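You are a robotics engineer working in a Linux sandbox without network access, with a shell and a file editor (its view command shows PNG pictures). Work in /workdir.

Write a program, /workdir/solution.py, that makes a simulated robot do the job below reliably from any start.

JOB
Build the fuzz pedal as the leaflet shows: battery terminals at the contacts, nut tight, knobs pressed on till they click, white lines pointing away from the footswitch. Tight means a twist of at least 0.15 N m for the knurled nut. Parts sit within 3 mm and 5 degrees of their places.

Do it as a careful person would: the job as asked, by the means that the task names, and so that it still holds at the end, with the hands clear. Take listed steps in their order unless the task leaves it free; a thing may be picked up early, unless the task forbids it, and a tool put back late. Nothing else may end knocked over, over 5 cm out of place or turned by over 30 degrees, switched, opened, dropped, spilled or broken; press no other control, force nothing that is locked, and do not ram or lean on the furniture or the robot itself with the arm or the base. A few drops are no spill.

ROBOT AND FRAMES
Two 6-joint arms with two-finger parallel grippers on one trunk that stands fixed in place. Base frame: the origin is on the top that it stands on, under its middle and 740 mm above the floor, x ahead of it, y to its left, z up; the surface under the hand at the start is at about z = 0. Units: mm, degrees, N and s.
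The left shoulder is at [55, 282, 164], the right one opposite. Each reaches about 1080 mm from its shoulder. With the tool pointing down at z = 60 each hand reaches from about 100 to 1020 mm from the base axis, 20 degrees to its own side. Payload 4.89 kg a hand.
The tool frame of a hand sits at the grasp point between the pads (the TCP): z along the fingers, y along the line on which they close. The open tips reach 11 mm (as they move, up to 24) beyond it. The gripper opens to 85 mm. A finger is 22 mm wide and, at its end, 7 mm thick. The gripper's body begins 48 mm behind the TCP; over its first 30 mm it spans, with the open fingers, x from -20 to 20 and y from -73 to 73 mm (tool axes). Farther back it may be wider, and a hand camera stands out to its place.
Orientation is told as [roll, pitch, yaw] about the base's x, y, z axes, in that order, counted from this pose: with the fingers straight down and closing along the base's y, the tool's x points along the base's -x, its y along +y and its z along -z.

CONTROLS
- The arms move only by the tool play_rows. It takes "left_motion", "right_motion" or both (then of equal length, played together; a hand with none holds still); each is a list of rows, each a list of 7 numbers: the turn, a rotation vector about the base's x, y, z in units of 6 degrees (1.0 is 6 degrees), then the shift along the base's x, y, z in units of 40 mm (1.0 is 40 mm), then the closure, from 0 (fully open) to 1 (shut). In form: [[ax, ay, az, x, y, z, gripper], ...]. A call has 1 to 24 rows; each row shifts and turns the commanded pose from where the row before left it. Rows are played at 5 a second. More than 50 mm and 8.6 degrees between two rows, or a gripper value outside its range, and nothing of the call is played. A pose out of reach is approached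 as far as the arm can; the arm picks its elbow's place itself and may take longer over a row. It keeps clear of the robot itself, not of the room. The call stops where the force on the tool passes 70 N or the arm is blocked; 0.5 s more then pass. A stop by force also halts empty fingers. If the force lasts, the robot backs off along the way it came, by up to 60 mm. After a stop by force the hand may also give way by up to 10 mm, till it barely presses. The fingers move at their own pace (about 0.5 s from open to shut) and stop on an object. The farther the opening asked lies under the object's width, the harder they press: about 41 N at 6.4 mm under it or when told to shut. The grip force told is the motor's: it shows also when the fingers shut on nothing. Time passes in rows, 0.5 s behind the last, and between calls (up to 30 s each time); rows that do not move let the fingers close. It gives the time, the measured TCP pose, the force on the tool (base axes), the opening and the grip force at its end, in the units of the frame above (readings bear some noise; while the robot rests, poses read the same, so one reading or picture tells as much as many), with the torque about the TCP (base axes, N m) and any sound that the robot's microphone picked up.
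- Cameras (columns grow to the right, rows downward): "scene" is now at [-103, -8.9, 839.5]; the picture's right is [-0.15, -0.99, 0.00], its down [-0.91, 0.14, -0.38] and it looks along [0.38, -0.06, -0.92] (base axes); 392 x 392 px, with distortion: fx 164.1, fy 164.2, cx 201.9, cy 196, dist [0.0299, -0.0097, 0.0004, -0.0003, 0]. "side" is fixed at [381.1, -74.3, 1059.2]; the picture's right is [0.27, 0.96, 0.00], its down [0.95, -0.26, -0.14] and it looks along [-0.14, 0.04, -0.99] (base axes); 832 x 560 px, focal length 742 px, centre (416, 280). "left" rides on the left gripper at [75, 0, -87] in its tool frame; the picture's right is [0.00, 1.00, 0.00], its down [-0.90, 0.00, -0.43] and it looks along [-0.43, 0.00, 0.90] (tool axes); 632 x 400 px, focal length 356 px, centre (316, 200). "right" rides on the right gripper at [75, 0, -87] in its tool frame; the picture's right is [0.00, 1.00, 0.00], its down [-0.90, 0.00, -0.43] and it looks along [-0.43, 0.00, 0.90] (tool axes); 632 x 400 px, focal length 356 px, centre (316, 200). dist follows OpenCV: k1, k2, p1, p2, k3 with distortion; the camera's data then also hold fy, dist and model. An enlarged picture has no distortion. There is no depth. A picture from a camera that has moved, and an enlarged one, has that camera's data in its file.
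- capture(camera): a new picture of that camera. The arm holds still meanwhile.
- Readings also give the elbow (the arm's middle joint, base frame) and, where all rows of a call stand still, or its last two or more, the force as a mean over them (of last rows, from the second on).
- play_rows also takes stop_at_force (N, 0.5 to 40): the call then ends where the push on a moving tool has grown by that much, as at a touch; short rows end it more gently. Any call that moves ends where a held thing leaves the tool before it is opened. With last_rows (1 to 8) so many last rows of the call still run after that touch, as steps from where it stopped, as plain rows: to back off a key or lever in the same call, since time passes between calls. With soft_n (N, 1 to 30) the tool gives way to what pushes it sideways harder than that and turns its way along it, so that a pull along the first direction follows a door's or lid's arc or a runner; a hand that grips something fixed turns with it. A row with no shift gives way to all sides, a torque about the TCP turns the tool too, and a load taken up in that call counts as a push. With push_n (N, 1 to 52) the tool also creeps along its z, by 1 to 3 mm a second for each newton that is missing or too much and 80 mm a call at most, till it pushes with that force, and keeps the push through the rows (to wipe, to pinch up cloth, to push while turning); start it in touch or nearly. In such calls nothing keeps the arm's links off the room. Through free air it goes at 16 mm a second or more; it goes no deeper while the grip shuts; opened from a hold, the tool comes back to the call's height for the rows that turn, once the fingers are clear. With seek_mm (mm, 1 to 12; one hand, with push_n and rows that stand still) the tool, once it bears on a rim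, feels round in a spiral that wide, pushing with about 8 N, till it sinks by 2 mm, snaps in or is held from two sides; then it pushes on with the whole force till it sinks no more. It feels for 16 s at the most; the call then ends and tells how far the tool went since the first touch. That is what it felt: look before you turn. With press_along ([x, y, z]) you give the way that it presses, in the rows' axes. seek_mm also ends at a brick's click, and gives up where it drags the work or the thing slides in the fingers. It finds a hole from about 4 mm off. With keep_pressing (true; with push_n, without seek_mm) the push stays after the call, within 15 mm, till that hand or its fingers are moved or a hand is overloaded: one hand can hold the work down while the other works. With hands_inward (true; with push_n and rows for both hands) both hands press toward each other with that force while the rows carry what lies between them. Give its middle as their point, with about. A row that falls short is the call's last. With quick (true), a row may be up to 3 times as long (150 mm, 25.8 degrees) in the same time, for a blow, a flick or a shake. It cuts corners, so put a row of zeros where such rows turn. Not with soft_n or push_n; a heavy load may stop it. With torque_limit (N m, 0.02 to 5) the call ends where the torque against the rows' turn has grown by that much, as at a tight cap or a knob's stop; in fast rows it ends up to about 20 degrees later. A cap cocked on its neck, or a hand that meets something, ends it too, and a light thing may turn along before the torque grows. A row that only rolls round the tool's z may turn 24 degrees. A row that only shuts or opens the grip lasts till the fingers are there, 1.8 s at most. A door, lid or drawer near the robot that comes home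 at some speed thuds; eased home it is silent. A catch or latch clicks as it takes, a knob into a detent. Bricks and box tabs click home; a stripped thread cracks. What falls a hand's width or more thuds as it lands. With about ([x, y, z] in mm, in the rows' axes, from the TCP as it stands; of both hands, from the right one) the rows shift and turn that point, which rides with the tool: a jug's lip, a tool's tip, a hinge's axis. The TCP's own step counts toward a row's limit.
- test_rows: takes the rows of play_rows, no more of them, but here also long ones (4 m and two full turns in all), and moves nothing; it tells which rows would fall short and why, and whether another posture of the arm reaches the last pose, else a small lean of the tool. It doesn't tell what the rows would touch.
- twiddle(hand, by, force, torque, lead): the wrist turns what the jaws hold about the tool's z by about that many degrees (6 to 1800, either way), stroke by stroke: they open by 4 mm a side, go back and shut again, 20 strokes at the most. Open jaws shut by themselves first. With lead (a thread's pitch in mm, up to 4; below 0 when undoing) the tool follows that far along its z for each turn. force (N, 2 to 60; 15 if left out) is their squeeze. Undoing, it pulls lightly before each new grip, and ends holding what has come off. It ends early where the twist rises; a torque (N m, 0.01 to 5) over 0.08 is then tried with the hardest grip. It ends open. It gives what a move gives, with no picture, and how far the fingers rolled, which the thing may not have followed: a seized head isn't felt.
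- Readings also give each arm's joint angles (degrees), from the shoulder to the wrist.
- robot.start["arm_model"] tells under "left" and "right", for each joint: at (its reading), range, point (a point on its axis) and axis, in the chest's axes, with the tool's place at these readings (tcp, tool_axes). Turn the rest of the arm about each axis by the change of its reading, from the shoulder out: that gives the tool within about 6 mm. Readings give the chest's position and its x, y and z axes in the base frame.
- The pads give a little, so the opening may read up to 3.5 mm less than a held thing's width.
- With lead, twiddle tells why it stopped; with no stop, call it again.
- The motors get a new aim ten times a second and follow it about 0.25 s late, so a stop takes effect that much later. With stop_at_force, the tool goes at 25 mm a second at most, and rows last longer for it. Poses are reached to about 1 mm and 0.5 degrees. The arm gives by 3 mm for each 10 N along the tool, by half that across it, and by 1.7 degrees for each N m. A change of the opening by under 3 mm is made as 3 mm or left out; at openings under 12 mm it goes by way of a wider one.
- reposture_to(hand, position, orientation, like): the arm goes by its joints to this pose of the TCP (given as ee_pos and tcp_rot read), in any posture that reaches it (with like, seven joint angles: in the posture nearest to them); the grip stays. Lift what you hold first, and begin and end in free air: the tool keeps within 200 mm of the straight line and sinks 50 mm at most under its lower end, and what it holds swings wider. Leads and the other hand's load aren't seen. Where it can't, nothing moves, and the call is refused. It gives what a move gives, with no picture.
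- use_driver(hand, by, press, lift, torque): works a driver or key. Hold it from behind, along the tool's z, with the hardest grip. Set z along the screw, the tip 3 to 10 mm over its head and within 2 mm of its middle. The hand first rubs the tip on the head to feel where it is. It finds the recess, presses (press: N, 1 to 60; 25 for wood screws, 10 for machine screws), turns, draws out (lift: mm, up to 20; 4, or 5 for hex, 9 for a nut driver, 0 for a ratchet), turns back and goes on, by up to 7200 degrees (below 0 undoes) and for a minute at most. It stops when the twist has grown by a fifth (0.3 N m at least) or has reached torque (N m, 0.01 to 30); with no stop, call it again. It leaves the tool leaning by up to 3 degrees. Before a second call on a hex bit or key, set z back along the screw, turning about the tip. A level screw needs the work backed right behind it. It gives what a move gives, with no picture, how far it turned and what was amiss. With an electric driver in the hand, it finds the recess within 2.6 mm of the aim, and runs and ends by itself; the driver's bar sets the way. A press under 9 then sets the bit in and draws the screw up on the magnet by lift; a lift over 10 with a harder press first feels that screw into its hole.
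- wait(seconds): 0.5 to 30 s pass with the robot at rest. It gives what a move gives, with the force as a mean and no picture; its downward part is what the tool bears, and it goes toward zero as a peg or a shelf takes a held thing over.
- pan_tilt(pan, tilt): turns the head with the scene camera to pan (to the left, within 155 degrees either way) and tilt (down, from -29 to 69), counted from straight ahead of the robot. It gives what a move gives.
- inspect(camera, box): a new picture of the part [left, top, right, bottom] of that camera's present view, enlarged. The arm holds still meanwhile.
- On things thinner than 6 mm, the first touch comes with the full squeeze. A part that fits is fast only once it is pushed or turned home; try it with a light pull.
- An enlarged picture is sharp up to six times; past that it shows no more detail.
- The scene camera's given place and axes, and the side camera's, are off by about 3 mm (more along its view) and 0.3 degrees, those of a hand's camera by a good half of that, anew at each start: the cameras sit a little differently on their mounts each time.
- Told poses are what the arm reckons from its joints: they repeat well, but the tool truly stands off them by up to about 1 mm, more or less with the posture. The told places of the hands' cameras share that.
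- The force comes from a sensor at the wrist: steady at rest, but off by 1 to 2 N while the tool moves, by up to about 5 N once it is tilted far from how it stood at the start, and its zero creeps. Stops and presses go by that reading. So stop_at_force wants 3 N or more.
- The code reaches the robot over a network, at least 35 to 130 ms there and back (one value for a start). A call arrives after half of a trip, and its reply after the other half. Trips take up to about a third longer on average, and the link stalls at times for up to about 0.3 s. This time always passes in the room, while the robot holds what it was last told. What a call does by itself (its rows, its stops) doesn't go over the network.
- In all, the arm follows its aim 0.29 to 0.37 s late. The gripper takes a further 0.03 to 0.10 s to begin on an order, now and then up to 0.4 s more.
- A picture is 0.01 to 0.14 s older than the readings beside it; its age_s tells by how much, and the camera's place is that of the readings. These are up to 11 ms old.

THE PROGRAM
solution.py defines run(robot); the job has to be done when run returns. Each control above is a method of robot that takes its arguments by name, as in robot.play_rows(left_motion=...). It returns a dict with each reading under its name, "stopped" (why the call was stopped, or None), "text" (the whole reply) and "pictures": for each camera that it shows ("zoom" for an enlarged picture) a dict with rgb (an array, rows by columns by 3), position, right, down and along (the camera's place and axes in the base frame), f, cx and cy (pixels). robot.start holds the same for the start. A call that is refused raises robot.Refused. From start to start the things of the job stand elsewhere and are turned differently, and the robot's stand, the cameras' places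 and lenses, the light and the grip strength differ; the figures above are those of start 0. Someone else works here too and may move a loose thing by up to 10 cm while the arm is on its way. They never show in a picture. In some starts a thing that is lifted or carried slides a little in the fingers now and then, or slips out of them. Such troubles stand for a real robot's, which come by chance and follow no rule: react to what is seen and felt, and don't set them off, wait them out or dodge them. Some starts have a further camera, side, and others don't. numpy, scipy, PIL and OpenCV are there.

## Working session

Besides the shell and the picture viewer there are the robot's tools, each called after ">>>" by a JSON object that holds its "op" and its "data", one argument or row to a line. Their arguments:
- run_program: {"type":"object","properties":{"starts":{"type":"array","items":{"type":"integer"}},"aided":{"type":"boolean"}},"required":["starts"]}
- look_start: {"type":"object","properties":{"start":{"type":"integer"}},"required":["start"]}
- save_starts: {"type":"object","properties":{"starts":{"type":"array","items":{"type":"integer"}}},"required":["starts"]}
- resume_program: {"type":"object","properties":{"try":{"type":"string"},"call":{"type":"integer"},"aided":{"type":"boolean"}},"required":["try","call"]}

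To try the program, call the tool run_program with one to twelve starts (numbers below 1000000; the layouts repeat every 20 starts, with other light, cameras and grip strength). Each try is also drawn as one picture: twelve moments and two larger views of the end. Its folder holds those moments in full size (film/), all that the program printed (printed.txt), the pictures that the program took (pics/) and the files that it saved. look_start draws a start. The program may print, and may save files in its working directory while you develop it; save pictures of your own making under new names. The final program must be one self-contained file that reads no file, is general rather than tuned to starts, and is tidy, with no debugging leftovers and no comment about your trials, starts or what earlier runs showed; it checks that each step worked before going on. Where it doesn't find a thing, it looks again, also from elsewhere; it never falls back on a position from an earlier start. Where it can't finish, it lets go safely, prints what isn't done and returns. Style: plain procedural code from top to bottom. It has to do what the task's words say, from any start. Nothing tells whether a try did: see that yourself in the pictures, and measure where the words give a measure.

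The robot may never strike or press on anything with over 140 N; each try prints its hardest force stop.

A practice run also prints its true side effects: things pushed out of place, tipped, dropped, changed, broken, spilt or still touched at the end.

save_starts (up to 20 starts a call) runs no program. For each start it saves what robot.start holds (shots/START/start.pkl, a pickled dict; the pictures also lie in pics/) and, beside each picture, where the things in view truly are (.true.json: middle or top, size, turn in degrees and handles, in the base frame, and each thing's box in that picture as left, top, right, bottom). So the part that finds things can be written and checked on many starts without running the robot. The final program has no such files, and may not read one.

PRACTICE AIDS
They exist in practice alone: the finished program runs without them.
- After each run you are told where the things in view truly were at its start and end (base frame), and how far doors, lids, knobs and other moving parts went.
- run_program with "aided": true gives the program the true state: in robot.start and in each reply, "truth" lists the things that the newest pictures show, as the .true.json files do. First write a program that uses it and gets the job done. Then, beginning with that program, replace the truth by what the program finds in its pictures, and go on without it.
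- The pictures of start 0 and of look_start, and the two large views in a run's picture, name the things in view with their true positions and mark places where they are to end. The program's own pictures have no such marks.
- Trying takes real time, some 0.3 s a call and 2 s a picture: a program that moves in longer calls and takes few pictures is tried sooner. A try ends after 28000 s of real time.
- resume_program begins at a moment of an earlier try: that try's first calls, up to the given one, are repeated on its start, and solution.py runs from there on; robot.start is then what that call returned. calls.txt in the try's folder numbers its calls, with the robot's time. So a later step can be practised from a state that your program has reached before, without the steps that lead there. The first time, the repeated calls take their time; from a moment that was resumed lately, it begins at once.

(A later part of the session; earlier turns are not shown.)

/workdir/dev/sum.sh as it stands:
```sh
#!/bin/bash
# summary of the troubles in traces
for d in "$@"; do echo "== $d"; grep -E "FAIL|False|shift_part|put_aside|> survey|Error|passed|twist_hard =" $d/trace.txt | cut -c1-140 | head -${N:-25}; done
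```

>>> {"op": "run_program", "data": {
  "starts": [69,70,71,72,73,74,75,76,77,78,79,88],
  "aided": true
}}

```text
start 69: the program ran to its end; ended at 560 s after 410 calls; force stops 0; side effects: none; picture: runs/041_start69/film.png
truly, at the start (base frame, mm): pedal chassis middle [149.0, -253.0, 29.0], turned -88.0 degrees; block battery middle [275.0, 245.0, 9.0], turned 103.0 degrees; circuit board middle [160.0, -130.0, 15.0], turned 16.0 degrees; pedal shell middle [320.0, 27.0, 16.0], turned -170.0 degrees; knurled nut middle [513.0, 234.0, 5.0], turned -105.0 degrees; pointer knob middle [276.0, -85.0, 8.0], turned -110.0 degrees; pointer knob middle [312.0, -206.0, 8.0], turned 15.0 degrees; pointer knob middle [414.0, -95.0, 8.0], turned 84.0 degrees; pedal leaflet middle [578.0, -19.0, 133.0], turned -97.0 degrees; board rest middle [303.0, 145.0, 8.0], turned -90.0 degrees
truly, at the end (base frame, mm): pedal chassis middle [152.0, -254.0, 29.0], turned -87.0 degrees; circuit board middle [172.0, -252.0, 40.0], turned -87.0 degrees; pedal shell middle [151.0, -254.0, 22.0], turned -87.0 degrees; knurled nut middle [114.0, -256.0, 43.0], turned 160.0 degrees; pointer knob middle [188.0, -236.0, 50.0], turned -87.0 degrees; pointer knob middle [159.0, -253.0, 50.0], turned -87.0 degrees; pointer knob middle [190.0, -266.0, 50.0], turned -86.0 degrees; pedal leaflet middle [578.0, -19.0, 133.0], turned -97.0 degrees; board rest middle [303.0, 145.0, 8.0], turned -90.0 degrees
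The pedal is built.
nut past placed 19
calls 410 clock 560 cpu 36 real 730

start 70: the program ran to its end; ended at 498 s after 392 calls; force stops 0; side effects: none; picture: runs/041_start70/film.png
truly, at the start (base frame, mm): pedal chassis middle [232.0, -97.0, 29.0], turned -32.0 degrees; block battery middle [342.0, 112.0, 9.0], turned 143.0 degrees; circuit board middle [293.0, 143.0, 15.0], turned -166.0 degrees; pedal shell middle [69.0, -206.0, 16.0], turned 55.0 degrees; knurled nut middle [463.0, 78.0, 5.0], turned -19.0 degrees; pointer knob middle [382.0, -356.0, 8.0], turned -40.0 degrees; pointer knob middle [331.0, -293.0, 8.0], turned 50.0 degrees; pointer knob middle [379.0, -129.0, 8.0], turned 54.0 degrees; pedal leaflet middle [583.0, -195.0, 133.0], turned -91.0 degrees; pickup cover middle [378.0, 370.0, 10.0], turned -87.0 degrees; board rest middle [303.0, 45.0, 8.0], turned -90.0 degrees; steel pole middle [293.0, 310.0, 17.0], turned -90.0 degrees; steel pole middle [293.0, 340.0, 17.0], turned -90.0 degrees
truly, at the end (base frame, mm): pedal chassis middle [234.0, -98.0, 29.0], turned -31.0 degrees; block battery middle [245.0, -81.0, 15.0], turned -31.0 degrees; circuit board middle [245.0, -81.0, 40.0], turned -31.0 degrees; pedal shell middle [235.0, -99.0, 22.0], turned -32.0 degrees; knurled nut middle [215.0, -131.0, 43.0], turned -69.0 degrees; pointer knob middle [267.0, -74.0, 50.0], turned -32.0 degrees; pointer knob middle [241.0, -58.0, 50.0], turned -32.0 degrees; pointer knob middle [239.0, -92.0, 50.0], turned -31.0 degrees; board rest middle [303.0, 45.0, 8.0], turned -90.0 degrees; pedal leaflet middle [583.0, -195.0, 133.0], turned -91.0 degrees
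The pedal is built.
nut past placed 20
calls 392 clock 498 cpu 35 real 666

start 71: the program ran to its end; ended at 551 s after 435 calls; force stops 0; side effects: none; picture: runs/041_start71/film.png
truly, at the start (base frame, mm): pedal chassis middle [197.0, 38.0, 29.0], turned 16.0 degrees; block battery middle [51.0, 213.0, 9.0], turned -162.0 degrees; circuit board middle [411.0, 146.0, 15.0], turned 25.0 degrees; pedal shell middle [402.0, 28.0, 16.0], turned -5.0 degrees; knurled nut middle [422.0, 243.0, 5.0], turned -66.0 degrees; pointer knob middle [320.0, -133.0, 8.0], turned 1.0 degrees; pointer knob middle [289.0, -90.0, 8.0], turned -162.0 degrees; pointer knob middle [280.0, -21.0, 8.0], turned 173.0 degrees; pedal leaflet middle [581.0, 88.0, 133.0], turned -85.0 degrees; pickup cover middle [378.0, 470.0, 10.0], turned -87.0 degrees; pickup leaflet middle [627.0, 660.0, 133.0], turned -90.0 degrees; steel pole middle [293.0, 410.0, 17.0], turned -90.0 degrees; steel pole middle [293.0, 440.0, 17.0], turned -90.0 degrees; steel pole middle [253.0, 410.0, 17.0], turned -90.0 degrees; pole holder middle [273.0, 470.0, 7.0], turned -90.0 degrees; steel pole middle [253.0, 440.0, 17.0], turned -90.0 degrees
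truly, at the end (base frame, mm): pedal chassis middle [199.0, 39.0, 29.0], turned 16.0 degrees; block battery middle [194.0, 59.0, 15.0], turned 16.0 degrees; circuit board middle [194.0, 59.0, 40.0], turned 16.0 degrees; pedal shell middle [200.0, 39.0, 22.0], turned 16.0 degrees; knurled nut middle [210.0, 3.0, 43.0], turned -70.0 degrees; pointer knob middle [175.0, 71.0, 50.0], turned 16.0 degrees; pointer knob middle [204.0, 80.0, 50.0], turned 16.0 degrees; pointer knob middle [198.0, 47.0, 50.0], turned 16.0 degrees; pedal leaflet middle [581.0, 88.0, 133.0], turned -85.0 degrees; board rest middle [303.0, 145.0, 8.0], turned -90.0 degrees
The pedal is built.
nut past placed 19
calls 435 clock 551 cpu 37 real 700

start 72: the program ran to its end; ended at 520 s after 423 calls; force stops 0; side effects: none; picture: runs/041_start72/film.png
truly, at the start (base frame, mm): pedal chassis middle [441.0, 14.0, 29.0], turned 58.0 degrees; block battery middle [256.0, 276.0, 9.0], turned 11.0 degrees; circuit board middle [307.0, -158.0, 26.0], turned 97.0 degrees; pedal shell middle [182.0, -25.0, 16.0], turned 32.0 degrees; knurled nut middle [310.0, 276.0, 5.0], turned -124.0 degrees; pointer knob middle [178.0, -178.0, 8.0], turned 157.0 degrees; pointer knob middle [487.0, -207.0, 8.0], turned 156.0 degrees; pedal leaflet middle [627.0, 82.0, 133.0], turned -88.0 degrees; board rest middle [303.0, 145.0, 8.0], turned -90.0 degrees; pickup cover middle [378.0, 470.0, 10.0], turned -87.0 degrees; steel pole middle [293.0, 410.0, 17.0], turned -90.0 degrees
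truly, at the end (base frame, mm): pedal chassis middle [444.0, 14.0, 29.0], turned 58.0 degrees; block battery middle [426.0, 25.0, 15.0], turned 58.0 degrees; circuit board middle [426.0, 26.0, 40.0], turned 58.0 degrees; pedal shell middle [443.0, 14.0, 22.0], turned 58.0 degrees; knurled nut middle [476.0, -6.0, 43.0], turned -88.0 degrees; pointer knob middle [403.0, 22.0, 50.0], turned 58.0 degrees; pointer knob middle [419.0, 47.0, 50.0], turned 59.0 degrees; pointer knob middle [437.0, 19.0, 50.0], turned 58.0 degrees; board rest middle [303.0, 145.0, 8.0], turned -90.0 degrees; pedal leaflet middle [627.0, 82.0, 133.0], turned -88.0 degrees
The pedal is built.
nut past placed 21
calls 423 clock 520 cpu 36 real 672

start 73: the program ran to its end; ended at 538 s after 415 calls; force stops 0; side effects: none; picture: runs/041_start73/film.png
truly, at the start (base frame, mm): pedal chassis middle [228.0, 43.0, 29.0], turned 64.0 degrees; block battery middle [117.0, 175.0, 9.0], turned -124.0 degrees; circuit board middle [294.0, 326.0, 15.0], turned -178.0 degrees; pedal shell middle [119.0, -103.0, 16.0], turned -71.0 degrees; knurled nut middle [271.0, 220.0, 5.0], turned -8.0 degrees; pointer knob middle [226.0, -124.0, 8.0], turned 126.0 degrees; pointer knob middle [183.0, -177.0, 8.0], turned -87.0 degrees; pointer knob middle [130.0, -224.0, 8.0], turned 59.0 degrees; pedal leaflet middle [533.0, 27.0, 133.0], turned -91.0 degrees; pickup leaflet middle [527.0, 660.0, 133.0], turned -90.0 degrees; pickup cover middle [278.0, 470.0, 10.0], turned -87.0 degrees; steel pole middle [193.0, 440.0, 17.0], turned -90.0 degrees; steel pole middle [193.0, 410.0, 17.0], turned -90.0 degrees; steel pole middle [193.0, 470.0, 17.0], turned -90.0 degrees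; steel pole middle [193.0, 500.0, 17.0], turned -90.0 degrees; steel pole middle [193.0, 530.0, 17.0], turned -90.0 degrees
truly, at the end (base frame, mm): pedal chassis middle [231.0, 42.0, 29.0], turned 62.0 degrees; block battery middle [213.0, 51.0, 15.0], turned 62.0 degrees; circuit board middle [213.0, 52.0, 40.0], turned 63.0 degrees; pedal shell middle [231.0, 41.0, 22.0], turned 62.0 degrees; knurled nut middle [265.0, 24.0, 43.0], turned 34.0 degrees; pointer knob middle [224.0, 46.0, 50.0], turned 63.0 degrees; pointer knob middle [191.0, 46.0, 50.0], turned 63.0 degrees; pointer knob middle [204.0, 73.0, 50.0], turned 62.0 degrees; pedal leaflet middle [533.0, 27.0, 133.0], turned -91.0 degrees; board rest middle [203.0, 145.0, 8.0], turned -90.0 degrees
The pedal is built.
nut past placed 21
calls 415 clock 538 cpu 37 real 686

start 74: the program ran to its end; ended at 526 s after 407 calls; force stops 0; side effects: none; picture: runs/041_start74/film.png
truly, at the start (base frame, mm): pedal chassis middle [348.0, -74.0, 29.0], turned 178.0 degrees; block battery middle [294.0, 185.0, 9.0], turned 136.0 degrees; circuit board middle [252.0, -17.0, 22.0], turned 29.0 degrees; pedal shell middle [429.0, -289.0, 16.0], turned 91.0 degrees; knurled nut middle [318.0, 85.0, 5.0], turned -150.0 degrees; pointer knob middle [105.0, -54.0, 8.0], turned -28.0 degrees; pointer knob middle [260.0, -101.0, 8.0], turned 37.0 degrees; pointer knob middle [385.0, -192.0, 8.0], turned -87.0 degrees; pedal leaflet middle [533.0, 34.0, 133.0], turned -94.0 degrees
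truly, at the end (base frame, mm): pedal chassis middle [351.0, -72.0, 29.0], turned 176.0 degrees; block battery middle [349.0, -92.0, 15.0], turned 176.0 degrees; circuit board middle [349.0, -93.0, 40.0], turned 176.0 degrees; pedal shell middle [351.0, -71.0, 22.0], turned 176.0 degrees; knurled nut middle [353.0, -34.0, 43.0], turned 4.0 degrees; pointer knob middle [333.0, -109.0, 50.0], turned 176.0 degrees; pointer knob middle [350.0, -80.0, 50.0], turned 177.0 degrees; pointer knob middle [363.0, -111.0, 50.0], turned 176.0 degrees; pedal leaflet middle [533.0, 34.0, 133.0], turned -94.0 degrees; board rest middle [210.0, 41.0, 8.0], turned -100.0 degrees
The pedal is built.
nut past placed 22
calls 407 clock 526 cpu 40 real 654

start 75: the program ran to its end; ended at 561 s after 405 calls; force stops 0; side effects: none; picture: runs/041_start75/film.png
truly, at the start (base frame, mm): pedal chassis middle [157.0, -196.0, 29.0], turned 2.0 degrees; block battery middle [225.0, 276.0, 9.0], turned -169.0 degrees; circuit board middle [316.0, 171.0, 15.0], turned -13.0 degrees; pedal shell middle [343.0, -159.0, 16.0], turned 108.0 degrees; knurled nut middle [293.0, 22.0, 5.0], turned -170.0 degrees; pointer knob middle [233.0, -174.0, 8.0], turned 170.0 degrees; pointer knob middle [219.0, -218.0, 8.0], turned -109.0 degrees; pointer knob middle [272.0, -312.0, 8.0], turned 9.0 degrees; pedal leaflet middle [549.0, -23.0, 133.0], turned -97.0 degrees
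truly, at the end (base frame, mm): pedal chassis middle [159.0, -197.0, 29.0], turned 2.0 degrees; block battery middle [158.0, -177.0, 15.0], turned 2.0 degrees; circuit board middle [158.0, -176.0, 40.0], turned 2.0 degrees; pedal shell middle [158.0, -198.0, 22.0], turned 2.0 degrees; knurled nut middle [160.0, -235.0, 43.0], turned 174.0 degrees; pointer knob middle [143.0, -160.0, 50.0], turned 3.0 degrees; pointer knob middle [159.0, -189.0, 50.0], turned 1.0 degrees; pointer knob middle [173.0, -159.0, 50.0], turned 2.0 degrees; pedal leaflet middle [549.0, -23.0, 133.0], turned -97.0 degrees; board rest middle [253.0, 95.0, 8.0], turned -90.0 degrees
The pedal is built.
nut past placed 20
calls 405 clock 560 cpu 37 real 684

start 76: the program ran to its end; ended at 561 s after 419 calls; force stops 0; side effects: none; picture: runs/041_start76/film.png
truly, at the start (base frame, mm): pedal chassis middle [132.0, -28.0, 29.0], turned -25.0 degrees; block battery middle [247.0, 274.0, 9.0], turned -62.0 degrees; circuit board middle [163.0, 157.0, 15.0], turned 117.0 degrees; pedal shell middle [337.0, -276.0, 16.0], turned -157.0 degrees; knurled nut middle [435.0, 88.0, 5.0], turned -9.0 degrees; pointer knob middle [322.0, -50.0, 8.0], turned 49.0 degrees; pointer knob middle [216.0, -154.0, 8.0], turned 52.0 degrees; pointer knob middle [471.0, -270.0, 8.0], turned -57.0 degrees; pickup leaflet middle [627.0, 610.0, 133.0], turned -90.0 degrees; pickup cover middle [378.0, 420.0, 10.0], turned -87.0 degrees; pedal leaflet middle [629.0, 4.0, 133.0], turned -89.0 degrees; steel pole middle [293.0, 360.0, 17.0], turned -90.0 degrees; steel pole middle [293.0, 390.0, 17.0], turned -90.0 degrees; steel pole middle [293.0, 420.0, 17.0], turned -90.0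 degrees; pole holder middle [273.0, 420.0, 7.0], turned -90.0 degrees
truly, at the end (base frame, mm): pedal chassis middle [134.0, -30.0, 29.0], turned -25.0 degrees; block battery middle [143.0, -11.0, 15.0], turned -25.0 degrees; circuit board middle [143.0, -11.0, 40.0], turned -25.0 degrees; pedal shell middle [135.0, -30.0, 22.0], turned -25.0 degrees; knurled nut middle [118.0, -64.0, 43.0], turned -55.0 degrees; pointer knob middle [137.0, 11.0, 50.0], turned -25.0 degrees; pointer knob middle [138.0, -23.0, 50.0], turned -25.0 degrees; pointer knob middle [164.0, -2.0, 50.0], turned -25.0 degrees; board rest middle [303.0, 95.0, 8.0], turned -90.0 degrees; pedal leaflet middle [629.0, 4.0, 133.0], turned -89.0 degrees
The pedal is built.
nut past placed 21
calls 419 clock 560 cpu 38 real 709

start 77: the program ran to its end; ended at 89 s after 81 calls; force stops 0; side effects: none; picture: runs/041_start77/film.png
truly, at the start (base frame, mm): pedal chassis middle [142.0, -110.0, 29.0], turned -4.0 degrees; block battery middle [105.0, 94.0, 9.0], turned -39.0 degrees; circuit board middle [428.0, 136.0, 15.0], turned -165.0 degrees; pedal shell middle [224.0, -363.0, 16.0], turned 12.0 degrees; knurled nut middle [425.0, 214.0, 5.0], turned 95.0 degrees; pointer knob middle [276.0, -18.0, 8.0], turned 51.0 degrees; pointer knob middle [312.0, -144.0, 8.0], turned -55.0 degrees; pointer knob middle [420.0, -113.0, 8.0], turned -75.0 degrees; pedal leaflet middle [586.0, -94.0, 133.0], turned -88.0 degrees; board rest middle [303.0, 45.0, 8.0], turned -90.0 degrees; pickup cover middle [378.0, 370.0, 10.0], turned -87.0 degrees; steel pole middle [293.0, 310.0, 17.0], turned -90.0 degrees; steel pole middle [293.0, 340.0, 17.0], turned -90.0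 degrees; steel pole middle [253.0, 310.0, 17.0], turned -90.0 degrees; steel pole middle [293.0, 370.0, 17.0], turned -90.0 degrees; steel pole middle [253.0, 340.0, 17.0], turned -90.0 degrees
truly, at the end (base frame, mm): pedal chassis middle [142.0, -110.0, 29.0], turned -4.0 degrees; block battery middle [84.0, 5.0, 9.0], turned -36.0 degrees; circuit board middle [428.0, 136.0, 15.0], turned -165.0 degrees; pedal shell middle [224.0, -363.0, 16.0], turned 12.0 degrees; knurled nut middle [425.0, 214.0, 5.0], turned 95.0 degrees; pointer knob middle [276.0, -18.0, 8.0], turned 51.0 degrees; pointer knob middle [312.0, -144.0, 8.0], turned -55.0 degrees; pointer knob middle [420.0, -113.0, 8.0], turned -75.0 degrees; board rest middle [303.0, 45.0, 8.0], turned -90.0 degrees; pedal leaflet middle [586.0, -94.0, 133.0], turned -88.0 degrees
Not done: battery, board, shell, nut, knob, knob, knob.
None
calls 81 clock 89 cpu 306 real 430

start 78: the program ran to its end; ended at 543 s after 420 calls; force stops 0; side effects: none; picture: runs/041_start78/film.png
truly, at the start (base frame, mm): pedal chassis middle [333.0, 55.0, 29.0], turned 72.0 degrees; block battery middle [295.0, 225.0, 9.0], turned 148.0 degrees; circuit board middle [364.0, -97.0, 15.0], turned 175.0 degrees; pedal shell middle [136.0, 77.0, 16.0], turned -118.0 degrees; knurled nut middle [403.0, 260.0, 5.0], turned -45.0 degrees; pointer knob middle [269.0, -145.0, 8.0], turned 17.0 degrees; pointer knob middle [269.0, -50.0, 8.0], turned 62.0 degrees; pointer knob middle [414.0, -36.0, 8.0], turned 98.0 degrees; pedal leaflet middle [614.0, 111.0, 133.0], turned -87.0 degrees; pickup leaflet middle [627.0, 660.0, 133.0], turned -90.0 degrees; pickup cover middle [378.0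, 470.0, 10.0], turned -87.0 degrees; steel pole middle [293.0, 410.0, 17.0], turned -90.0 degrees; steel pole middle [293.0, 440.0, 17.0], turned -90.0 degrees; steel pole middle [293.0, 470.0, 17.0], turned -90.0 degrees; steel pole middle [293.0, 500.0, 17.0], turned -90.0 degrees
truly, at the end (base frame, mm): pedal chassis middle [335.0, 55.0, 29.0], turned 71.0 degrees; block battery middle [316.0, 61.0, 15.0], turned 71.0 degrees; circuit board middle [315.0, 61.0, 40.0], turned 71.0 degrees; pedal shell middle [335.0, 54.0, 22.0], turned 71.0 degrees; knurled nut middle [371.0, 43.0, 43.0], turned 4.0 degrees; pointer knob middle [304.0, 81.0, 50.0], turned 70.0 degrees; pointer knob middle [327.0, 57.0, 50.0], turned 70.0 degrees; pointer knob middle [294.0, 53.0, 50.0], turned 70.0 degrees; board rest middle [303.0, 145.0, 8.0], turned -90.0 degrees; pedal leaflet middle [614.0, 111.0, 133.0], turned -87.0 degrees
The pedal is built.
nut past placed 22
calls 420 clock 543 cpu 39 real 681

start 79: the program ran to its end; ended at 517 s after 388 calls; force stops 0; side effects: none; picture: runs/041_start79/film.png
truly, at the start (base frame, mm): pedal chassis middle [176.0, 137.0, 29.0], turned 72.0 degrees; block battery middle [216.0, -7.0, 9.0], turned 97.0 degrees; circuit board middle [264.0, -151.0, 15.0], turned -88.0 degrees; pedal shell middle [244.0, -403.0, 16.0], turned -160.0 degrees; knurled nut middle [339.0, 84.0, 5.0], turned 107.0 degrees; pointer knob middle [134.0, -172.0, 8.0], turned -24.0 degrees; pointer knob middle [329.0, -210.0, 8.0], turned -83.0 degrees; pointer knob middle [308.0, -58.0, 8.0], turned 94.0 degrees; pedal leaflet middle [508.0, -152.0, 133.0], turned -87.0 degrees; pickup cover middle [328.0, 370.0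, 10.0], turned -87.0 degrees; steel pole middle [243.0, 310.0, 17.0], turned -90.0 degrees; board rest middle [253.0, 45.0, 8.0], turned -90.0 degrees; steel pole middle [243.0, 340.0, 17.0], turned -90.0 degrees; pickup leaflet middle [577.0, 560.0, 133.0], turned -90.0 degrees; steel pole middle [243.0, 370.0, 17.0], turned -90.0 degrees
truly, at the end (base frame, mm): pedal chassis middle [177.0, 138.0, 29.0], turned 71.0 degrees; block battery middle [158.0, 144.0, 15.0], turned 71.0 degrees; circuit board middle [158.0, 144.0, 40.0], turned 71.0 degrees; pedal shell middle [178.0, 138.0, 22.0], turned 71.0 degrees; knurled nut middle [213.0, 126.0, 43.0], turned 157.0 degrees; pointer knob middle [137.0, 136.0, 50.0], turned 71.0 degrees; pointer knob middle [146.0, 164.0, 50.0], turned 71.0 degrees; pointer knob middle [170.0, 140.0, 50.0], turned 72.0 degrees; pedal leaflet middle [508.0, -152.0, 133.0], turned -87.0 degrees; board rest middle [253.0, 45.0, 8.0], turned -90.0 degrees
The pedal is built.
nut past placed 20
calls 388 clock 516 cpu 35 real 645

start 88: the program ran to its end; ended at 808 s after 638 calls; force stops 0; side effects: none; picture: runs/041_start88/film.png
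truly, at the start (base frame, mm): pedal chassis middle [257.0, -87.0, 29.0], turned 57.0 degrees; block battery middle [251.0, 149.0, 9.0], turned -17.0 degrees; circuit board middle [103.0, 93.0, 15.0], turned -163.0 degrees; pedal shell middle [6.0, -125.0, 16.0], turned -120.0 degrees; knurled nut middle [326.0, 1.0, 5.0], turned 97.0 degrees; pointer knob middle [195.0, -185.0, 8.0], turned 64.0 degrees; pointer knob middle [110.0, -108.0, 8.0], turned 174.0 degrees; pointer knob middle [252.0, -198.0, 8.0], turned 23.0 degrees; pedal leaflet middle [514.0, -32.0, 133.0], turned -94.0 degrees
truly, at the end (base frame, mm): pedal chassis middle [259.0, -89.0, 29.0], turned 55.0 degrees; block battery middle [242.0, -77.0, 15.0], turned 55.0 degrees; circuit board middle [242.0, -77.0, 40.0], turned 55.0 degrees; pedal shell middle [259.0, -89.0, 22.0], turned 55.0 degrees; knurled nut middle [290.0, -110.0, 43.0], turned 132.0 degrees; pointer knob middle [236.0, -55.0, 50.0], turned 54.0 degrees; pointer knob middle [219.0, -79.0, 50.0], turned 55.0 degrees; pointer knob middle [252.0, -84.0, 50.0], turned 56.0 degrees; pedal leaflet middle [514.0, -32.0, 133.0], turned -94.0 degrees; board rest middle [203.0, 45.0, 8.0], turned -90.0 degrees
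The pedal is built.
nut past placed 21
calls 638 clock 808 cpu 82 real 933
```

```bash
cd /workdir && cut -c1-170 runs/041_start77/trace.txt | head -70; ls runs/041_start77 | head -60; N=12 dev/sum.sh runs/041_start{69,70,71,72,73,74,75,76,78,79,88}
```

```text
10 > survey left t=11
13  whole v001
14  lie board 0.71 (428.2 136.9 -1.8|-165.0 t0.5) v002 err [ 0.3  0.8 -2.2] 0.0 tt0
15  lie battery 0.23 (423.8 197.4 0.0|14.4 t0.0) v003 err [318.5 104.6  -0.2] 53.4 tt0
16  lie battery 0.14 (296.6 447.2 0.0|179.2 t0.0) v004 err [191.6 352.   -0.2] -141.8 tt0
17  lie nut 0.93 (424.7 214.5 -0.0|0.0 t0.0) v005 err [-0.3  0.5 -0.5] -95.0 tt0
18  lie knob 0.89 (418.0 -108.9 -0.0|-76.9 t0.0) v006 err [-2.   4.1  0.2] -1.9 tt0
19  lie knob 0.85 (275.9 -14.8 -0.0|52.7 t0.0) v007 err [-0.1  3.2  0.2] 1.7 tt0
20  lie knob 0.42 (302.7 69.5 -0.0|-95.0 t0.0) v008 err [26.7 87.5  0.2] -146.0 tt0
23  whole v009
24  lie chassis 0.83 (141.5 -107.2 -0.0|-4.2 t0.0) v010 err [-0.5  2.8 -0. ] -0.2 tt0
25  lie battery 0.84 (105.0 94.7 -0.0|-40.3 t0.0) v011 err [ 0.8  1.7 -0.3] -1.3 tt0
26  lie knob 0.88 (311.0 -141.7 -0.0|-56.7 t0.0) v012 err [-1.   2.3  0.2] -1.7 tt0
29  whole v013
32  whole v014
35  whole v015
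36  lie shell 0.94 (223.5 -362.2 -0.0|11.9 t0.0) v016 err [-0.5  0.8  0.5] -0.1 tt0
39  whole v017
39 > install battery (0.0 19.0 5.6|0.0 t0.0) t=26
39  > level_lens left (143.0 -86.4 32.7|-94.2 t0.0) t=26
42   exam chassis share 0.42 score 0.85 (142.2 -109.9 -0.0|-4.3 t0.0) n768  moved 2.9 0.0  v018 err [ 0.2  0.1 -0. ] -0.3 tt0
43   exam chassis share 0.89 score 0.89 (142.2 -111.1 -3.8|-4.3 t0.0) n769  moved 4.0 0.0  v019 err [ 0.2 -1.1 -3.8] -0.3 tt0
43  > pick_up left battery (0.0 1.8 27.1|-90.0 t0.0) 26.5 46.5 t=30
47   exam battery share 0.96 score 0.92 (103.5 91.8 -0.0|-39.3 t0.0) n180  moved 3.3 1.0  v020 err [-0.8 -1.2 -0.3] -0.3 tt0
49   . l 3 stop=6 (104.2 93.1 57.2|-129.1 t0.1) F [-0.2, 0.3, 0.3] Tz 0.0 w 46.3 0.1  
50   . l 11 stop=6 (104.4 92.6 27.8|-129.1 t0.1) F [-0.3, -0.1, 0.7] Tz 0.01 w 46.3 0.1  
51   exam battery share 0.24 score 0.06 (106.6 84.0 -0.0|-42.8 t0.0) n179  moved 8.5 3.5 FAIL v021 err [23.5 79.9 -0.3] -6.8 tt0
52  < pick_up = False
52  > survey left t=40
55   whole v022
56   lie board 0.73 (427.6 136.1 2.8|-165.1 t0.8) v023 err [-0.2  0.1  2.4] -0.1 tt0
57   lie battery 0.23 (426.1 196.7 -0.0|16.1 t0.0) v024 err [341.7 192.9  -0.3] 52.1 tt0
58   lie battery 0.18 (286.5 459.5 -0.0|178.8 t0.0) v025 err [202.5 453.3  -0.3] -145.2 tt0
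59   lie nut 0.93 (425.8 214.0 0.0|0.0 t0.0) v026 err [ 0.8 -0.  -0.5] -95.0 tt0
60   lie knob 0.79 (311.6 -144.1 -0.0|-57.9 t0.0) v027 err [-0.4 -0.1  0.2] -2.9 tt0
61   lie knob 0.89 (419.3 -113.3 -0.0|-78.0 t0.0) v028 err [-0.7 -0.3  0.2] -3.0 tt0
62   lie knob 0.83 (275.5 -18.2 -0.0|52.8 t0.0) v029 err [-0.5 -0.2  0.2] 1.8 tt0
65   whole v030
66   lie battery 0.88 (85.3 4.3 -0.0|-36.4 t0.0) v031 err [ 2.   0.3 -0.3] -0.4 tt0
69   whole v032
72   whole v033
75   whole v034
76   lie shell 0.94 (224.6 -363.0 0.0|11.8 t0.0) v035 err [0.6 0.  0.5] -0.2 tt0
79   whole v036
79  > shift_part battery -4.27551521405208 t=57
79  > shift_part battery -4.27551521405208 t=57
79  > shift_part battery -4.27551521405208 t=57
79  > shift_part battery -4.27551521405208 t=57
79  > shift_part battery -4.27551521405208 t=57
79  > shift_part battery -4.27551521405208 t=57
79  > shift_part battery -4.27551521405208 t=57
79  > shift_part battery -4.27551521405208 t=57
79  > shift_part battery -4.27551521405208 t=57
79  > shift_part battery -4.27551521405208 t=57
79  > shift_part battery -4.27551521405208 t=57
79  > shift_part battery -4.27551521405208 t=57
79  > shift_part battery -4.27551521405208 t=57
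79  > shift_part battery -4.27551521405208 t=57
79 < install = False
81 END
calls.txt
film
film.png
pics
printed.txt
solution.py
trace.txt
v001.jpg
v001.npz
v002.jpg
v002.npz
v003.jpg
v003.npz
v004.jpg
v004.npz
v005.jpg
v005.npz
v006.jpg
v006.npz
v007.jpg
v007.npz
v008.jpg
v008.npz
v009.jpg
v009.npz
v010.jpg
v010.npz
v011.jpg
v011.npz
v012.jpg
v012.npz
v013.jpg
v013.npz
v014.jpg
v014.npz
v015.jpg
v015.npz
v016.jpg
v016.npz
v017.jpg
v017.npz
v018.jpg
v018.npz
v019.jpg
v019.npz
v020.jpg
v020.npz
v021.jpg
v021.npz
v022.jpg
v022.npz
v023.jpg
v023.npz
v024.jpg
v024.npz
v025.jpg
v025.npz
v026.jpg
v026.npz
v027.jpg
== runs/041_start69
10 > survey left t=12
275   < twist_hard = [0.26 0.25 0.26 0.25]
281   < twist_hard = [0.29]
== runs/041_start70
10 > survey left t=12
255   < twist_hard = [0.31 0.3  0.27 0.29]
263   < twist_hard = [0.27 0.21 0.29 0.26]
== runs/041_start71
10 > survey left t=11
259   < twist_hard = [0.25 0.25 0.25 0.28]
267   < twist_hard = [0.11 0.22 0.25 0.25]
324   exam knob share 0.41 score 0.18 (280.5 -97.7 -0.0|31.0 t0.0) n75  moved 11.9 167.1 FAIL v076 err [47.5 10.3  0.2] -154.0 tt0
325  < pick_up = False
325  > survey right t=435
== runs/041_start72
10 > survey left t=10
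258   < twist_hard = [0.28 0.26 0.22 0.21]
266   < twist_hard = [0.23 0.25 0.22 0.19]
361  > survey left t=458
== runs/041_start73
10 > survey left t=11
267   < twist_hard = [0.26 0.28 0.28 0.31]
275   < twist_hard = [0.24 0.26 0.3  0.29]
== runs/041_start74
10 > survey left t=11
266   < twist_hard = [0.18 0.2  0.23 0.22]
274   < twist_hard = [0.25 0.28 0.23 0.2 ]
== runs/041_start75
10 > survey left t=12
39  > shift_part battery 1.7240298178731872 t=30
56   > put_aside left t=61
269   < twist_hard = [0.26 0.26 0.08 0.26]
276   < twist_hard = [0.07 0.27]
== runs/041_start76
10 > survey left t=12
136   exam chassis share 0.00 score 0.00 (132.4 -28.7 0.0|-24.6 t0.0) n0  moved 0.0 0.0 FAIL v046 err [0.4 0.3 0. ] 0.4 tt0
144   exam chassis share 0.00 score 0.00 (132.8 -28.6 -0.0|-24.6 t0.0) n0  moved 0.0 0.0 FAIL v050 err [ 0.8  0.4 -0. ] 0.4 tt0
282   < twist_hard = [0.21 0.3  0.3  0.29]
290   < twist_hard = [0.26 0.28 0.29 0.25]
== runs/041_start78
10 > survey left t=11
249   < twist_hard = [0.26 0.1 ]
257   < twist_hard = [0.26 0.13 0.08]
332  < sits = False
378  < pick_up = False
== runs/041_start79
10 > survey left t=11
251   < twist_hard = [0.23 0.23 0.26 0.28]
259   < twist_hard = [0.27 0.29 0.3  0.33]
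== runs/041_start88
10 > survey left t=10
102  > shift_part shell 56.93148053819406 t=93
120   > put_aside left t=129
269   < twist_hard = [0.24 0.25 0.23 0.23]
276   < twist_hard = [0.29 0.27]
336   < travel left (281.3 -98.2 135.0|-19.4 t0.2) = False
336   < see_pedal left (218.4 -81.0 71.6|-19.4 t0.2) = False
336  < put_on = False
336  > put_aside left t=437
417  > shift_part knob 55.99667974399612 t=530
426   < pick_up = False
426  > shift_part knob 55.99667974399612 t=544
```

```bash
cd /workdir && cat dev/plan.py | head -60; awk '$1>=318 && $1<=440' runs/041_start88/trace.txt | grep -v "^[0-9]* *\(lie\|whole\)" | cut -c1-170 | head -70
```

```text
exec(open('dev/data.py').read())
np.set_printoptions(precision=2,suppress=True,linewidth=170)
def load_layout(L):
    parts=[]
    for q in truth_of(L):
        if q['name'] in NAMES:
            p=new_part(NAMES[q['name']]); p['pose']=frame((*q['centre'][:2],0),q['yaw']); parts.append(p)
            if p['name']=='board' and q['tilt']>5: p['pose']=raised(p['pose'],8)
    state.update(parts=parts,pedal=[p for p in parts if p['name']=='chassis'][0],hand='left',held=None,clutter=np.zeros((0,3)),leaflets=cKDTree([(2000,0,0)]),
                 aim={h:parking(h) for h in SIDE},lens=dict.fromkeys(SIDE,LENS),width=dict.fromkeys(SIDE,OPEN),misses=[])
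    chart(views_of(L)); return parts
if __name__=='__main__':
  for L in map(int,sys.argv[1:]):
    parts=load_layout(L); out=[]
    for name,seat in STEPS:
        c=[p for p in parts if p['name']==name and p['pose'] is not None]
        if not c: out.append(name+':none'); continue
        w=[(p,plans(p,state['pedal']['pose']@seat,GRIPS[name])) for p in c]; p,pl=max(w,key=lambda a:len(a[1])>0)
        s='%s:%d%s'%(name,len(pl),pl[0][0][0] if pl else '')
        if not pl:
            s+='!(%d,%d,%d) shift %d'%(*p['pose'][:2,3],yaw_of(p['pose']),sum(len(plans(p,frame((300,0,0),y),leaning(GRIPS[name]))) for y in range(0,360,90)))
        if name=='nut' and pl: s+=' turn%d'%len(free_turn(pl[0][0],seat))
        out.append(s); mount(p,seat)
    print(L,'ped(%d,%d,%d)'%(*state['pedal']['pose'][:2,3],yaw_of(state['pedal']['pose'])),' '.join(out),flush=True)
319  > sits left knob (0.0 8.0 41.3|0.0 t0.0) 5 t=420
322   exam chassis share 0.83 score 0.76 (257.7 -89.9 0.0|55.7 t0.0) n530  moved 0.1 0.0  v076 err [-1.3 -0.9  0. ] 0.7 tt0
323   exam knob share 0.99 score 0.87 (251.1 -85.4 41.1|56.0 t0.0) n98  moved 0.3 0.3  v077 err [-0.9 -0.4 -0.7] 0.0 tt0
323 > install knob (-15.0 38.0 41.3|0.0 t0.0) t=422
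323  > level_lens left (217.8 -80.8 71.5|-19.3 t0.0) t=422
323  > pick_up left knob (0.0 0.0 30.2|-75.0 t0.0) 17 37 t=422
327   exam knob share 0.96 score 0.89 (194.2 -184.9 -0.0|64.3 t0.0) n98  moved 2.9 3.2  v078 err [-0.8  0.1  0.2] 0.3 tt0
329   . l 4 stop=6 (194.5 -184.8 60.0|-10.6 t0.1) F [1.2, 0.7, 0.5] Tz 0.0 w 36.7 0.1  
330   . l 10 stop=6 (194.6 -185.4 30.2|-10.6 t0.1) F [0.4, 0.7, 0.9] Tz 0.01 w 36.7 0.0  
331   exam knob share 0.96 score 0.89 (194.1 -184.9 -0.0|64.1 t0.0) n98  moved 0.1 0.2  v079 err [-0.9  0.1  0.2] 0.1 tt0
333   exam knob share 1.00 score 0.87 (194.1 -185.4 -0.0|64.5 t0.0) n70  moved 0.5 0.4  v080 err [ 0.1 -0.4  0.2] -0.5 tt0
334  > put_on left (-15.0 38.0 41.3|0.0 t0.0) t=435
336   . l 6 (268.6 -110.4 130.6|-18.0 t0.8) F [1.0, 1.0, 1.1] Tz -0.01 w 0.0 26.4 STOP row 6 (left hand): the held thing left the tool; the commanded pose is now the meas
336   < travel left (281.3 -98.2 135.0|-19.4 t0.2) = False
336   < see_pedal left (218.4 -81.0 71.6|-19.4 t0.2) = False
336  < put_on = False
336  > put_aside left t=437
338  > hunt left knob [6] t=440
376   study knob [ 195. -126.   12.] 0.91 (195.1 -126.4 16.7|-139.3 t180.0) v087 v092 cpu 10 err [-0.9 -0.4  0.5] 99.7 tt180
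376  > level_lens left (217.8 -80.8 71.5|-139.3 t0.0) t=476
376  > pick_up left knob (0.0 0.0 30.2|165.0 t0.0) 17 37 t=476
381   exam knob share 1.00 score 0.89 (109.1 -108.3 -0.0|174.3 t0.0) n98  moved 2.6 0.9  v093 err [-0.9 -0.3  0.2] 0.3 tt0
383   . l 3 stop=6 (108.7 -108.5 60.4|-20.5 t0.3) F [0.9, 0.8, 1.1] Tz 0.02 w 37.2 0.0  
384   . l 11 stop=6 (108.4 -108.7 30.8|-20.5 t0.1) F [1.1, 0.6, 1.1] Tz 0.02 w 37.2 0.1  
385   exam knob share 1.00 score 0.89 (109.1 -108.5 0.0|174.7 t0.0) n98  moved 0.2 0.3  v094 err [-0.9 -0.5  0.3] 0.7 tt0
387   exam knob share 1.00 score 0.86 (109.1 -109.0 0.0|174.5 t0.0) n70  moved 0.5 0.2  v095 err [0.1 0.  0.3] 0.5 tt0
388  > put_on left (-15.0 38.0 41.3|0.0 t0.0) t=503
391   exam chassis share 0.84 score 0.72 (257.6 -89.6 0.0|55.9 t0.0) n515  moved 0.3 0.3  v096 err [-1.4 -0.6  0. ] 0.9 tt0
392   exam knob share 1.00 score 0.83 (256.7 -91.0 104.3|55.8 t0.2) n72 held moved 0.1 0.3  v097 err [-1.3  0.  -0.5] 0.8 tt0
395   exam knob share 0.98 score 0.83 (217.5 -81.2 63.9|56.2 t0.1) n71 held moved 0.0 0.5  v098 err [-0.5 -0.2  0.1] 1.2 tt0
396   exam chassis share 0.89 score 0.80 (257.8 -89.5 0.0|55.8 t0.0) n492  moved 0.2 0.2  v099 err [-1.2 -0.5  0. ] 0.8 tt0
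398   . l 15 stop=4 (218.2 -80.3 73.6|-139.3 t0.1) F [1.4, 0.3, 0.9] Tz 0.01 w 16.8 32.9 STOP row 14 (left hand): the force on the tool changed by as much as was asked; t
401  > sits left knob (-15.0 38.0 42.1|0.0 t0.0) 2.5 t=517
404   exam chassis share 0.87 score 0.82 (257.5 -89.7 0.0|56.3 t0.0) n571  moved 0.3 0.5  v100 err [-1.5 -0.7  0. ] 1.3 tt0
405   exam knob share 0.96 score 0.92 (217.6 -81.0 42.8|55.5 t0.0) n97  moved 0.7 0.8  v101 err [-1.4  0.   0.1] 0.5 tt0
405  > press_on left knob (-15.0 38.0 41.3|0.0 t0.0) t=518
409   . l 5 stop=4 (217.4 -81.3 85.3|-139.3 t0.1) F [0.3, 0.5, 0.9] Tz 0.01 w 0.0 27.1  
410   . l 10 push=24 pres=[0, 0, -1] (218.0 -81.7 81.4|-139.3 t0.2) F [-2.5, 6.1, 24.1] Tz 0.03 w 0.0 23.1  heard: snap
413  > sits left knob (-15.0 38.0 41.3|0.0 t0.0) 5 t=529
416   exam chassis share 0.88 score 0.80 (257.8 -89.6 0.0|56.0 t0.0) n573  moved 0.3 0.3  v102 err [-1.2 -0.6  0. ] 1.0 tt0
417   exam knob share 0.98 score 0.91 (217.9 -80.6 41.7|55.7 t0.0) n97  moved 0.4 0.3  v103 err [-1.1 -0.6 -0.1] 0.7 tt0
417 > install knob (15.0 38.0 41.3|0.0 t0.0) t=530
417  > shift_part knob 55.99667974399612 t=530
417   > pick_up left knob (-10.2 0.0 -16.9|-180.0 t25.0) 16.737031002486674 22.737031002486674 t=530
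421    exam knob share 0.97 score 0.87 (194.0 -126.0 16.7|-132.8 t180.0) n78  moved 1.2 0.0  v104 err [-2.   0.   0.5] 106.2 tt180
423    . l 4 stop=6 (217.2 -126.3 60.9|-179.6 t24.8) F [2.1, 0.5, -0.7] Tz 0.03 w 22.8 0.0  
424    . l 11 stop=6 (207.0 -126.2 41.3|179.8 t24.8) F [2.1, -0.4, 0.1] Tz 0.01 w 22.8 0.0 STOP row 11 (left hand): the force on the tool changed by as much as was asked;
426   < pick_up = False
426  > shift_part knob 55.99667974399612 t=544
426   > pick_up left knob (-10.2 -0.0 -16.9|-180.0 t25.0) 16.737031002486674 22.737031002486674 t=544
430    exam knob share 0.99 score 0.87 (194.3 -126.0 16.7|-125.9 t180.0) n78  moved 0.3 0.0  v105 err [-1.7  0.   0.5] 113.1 tt180
432    . l 4 stop=6 (217.2 -125.8 60.4|-179.9 t25.2) F [2.0, 0.1, -0.1] Tz 0.02 w 22.8 0.0  
433    . l 10 stop=6 (207.2 -126.7 41.0|180.0 t25.1) F [1.8, -0.4, -0.2] Tz 0.0 w 22.8 0.1 STOP row 10 (left hand): the force on the tool changed by as much as was asked;
435   < pick_up = False
435  > shift_part knob 55.99667974399612 t=554
435   > pick_up left knob (-10.2 0.0 -16.9|180.0 t25.0) 16.73703100248666 22.73703100248666 t=554
439    exam knob share 0.98 score 0.87 (194.3 -126.2 16.7|-60.4 t180.0) n78  moved 0.2 0.0  v106 err [-1.7 -0.2  0.5] 178.6 tt180
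```

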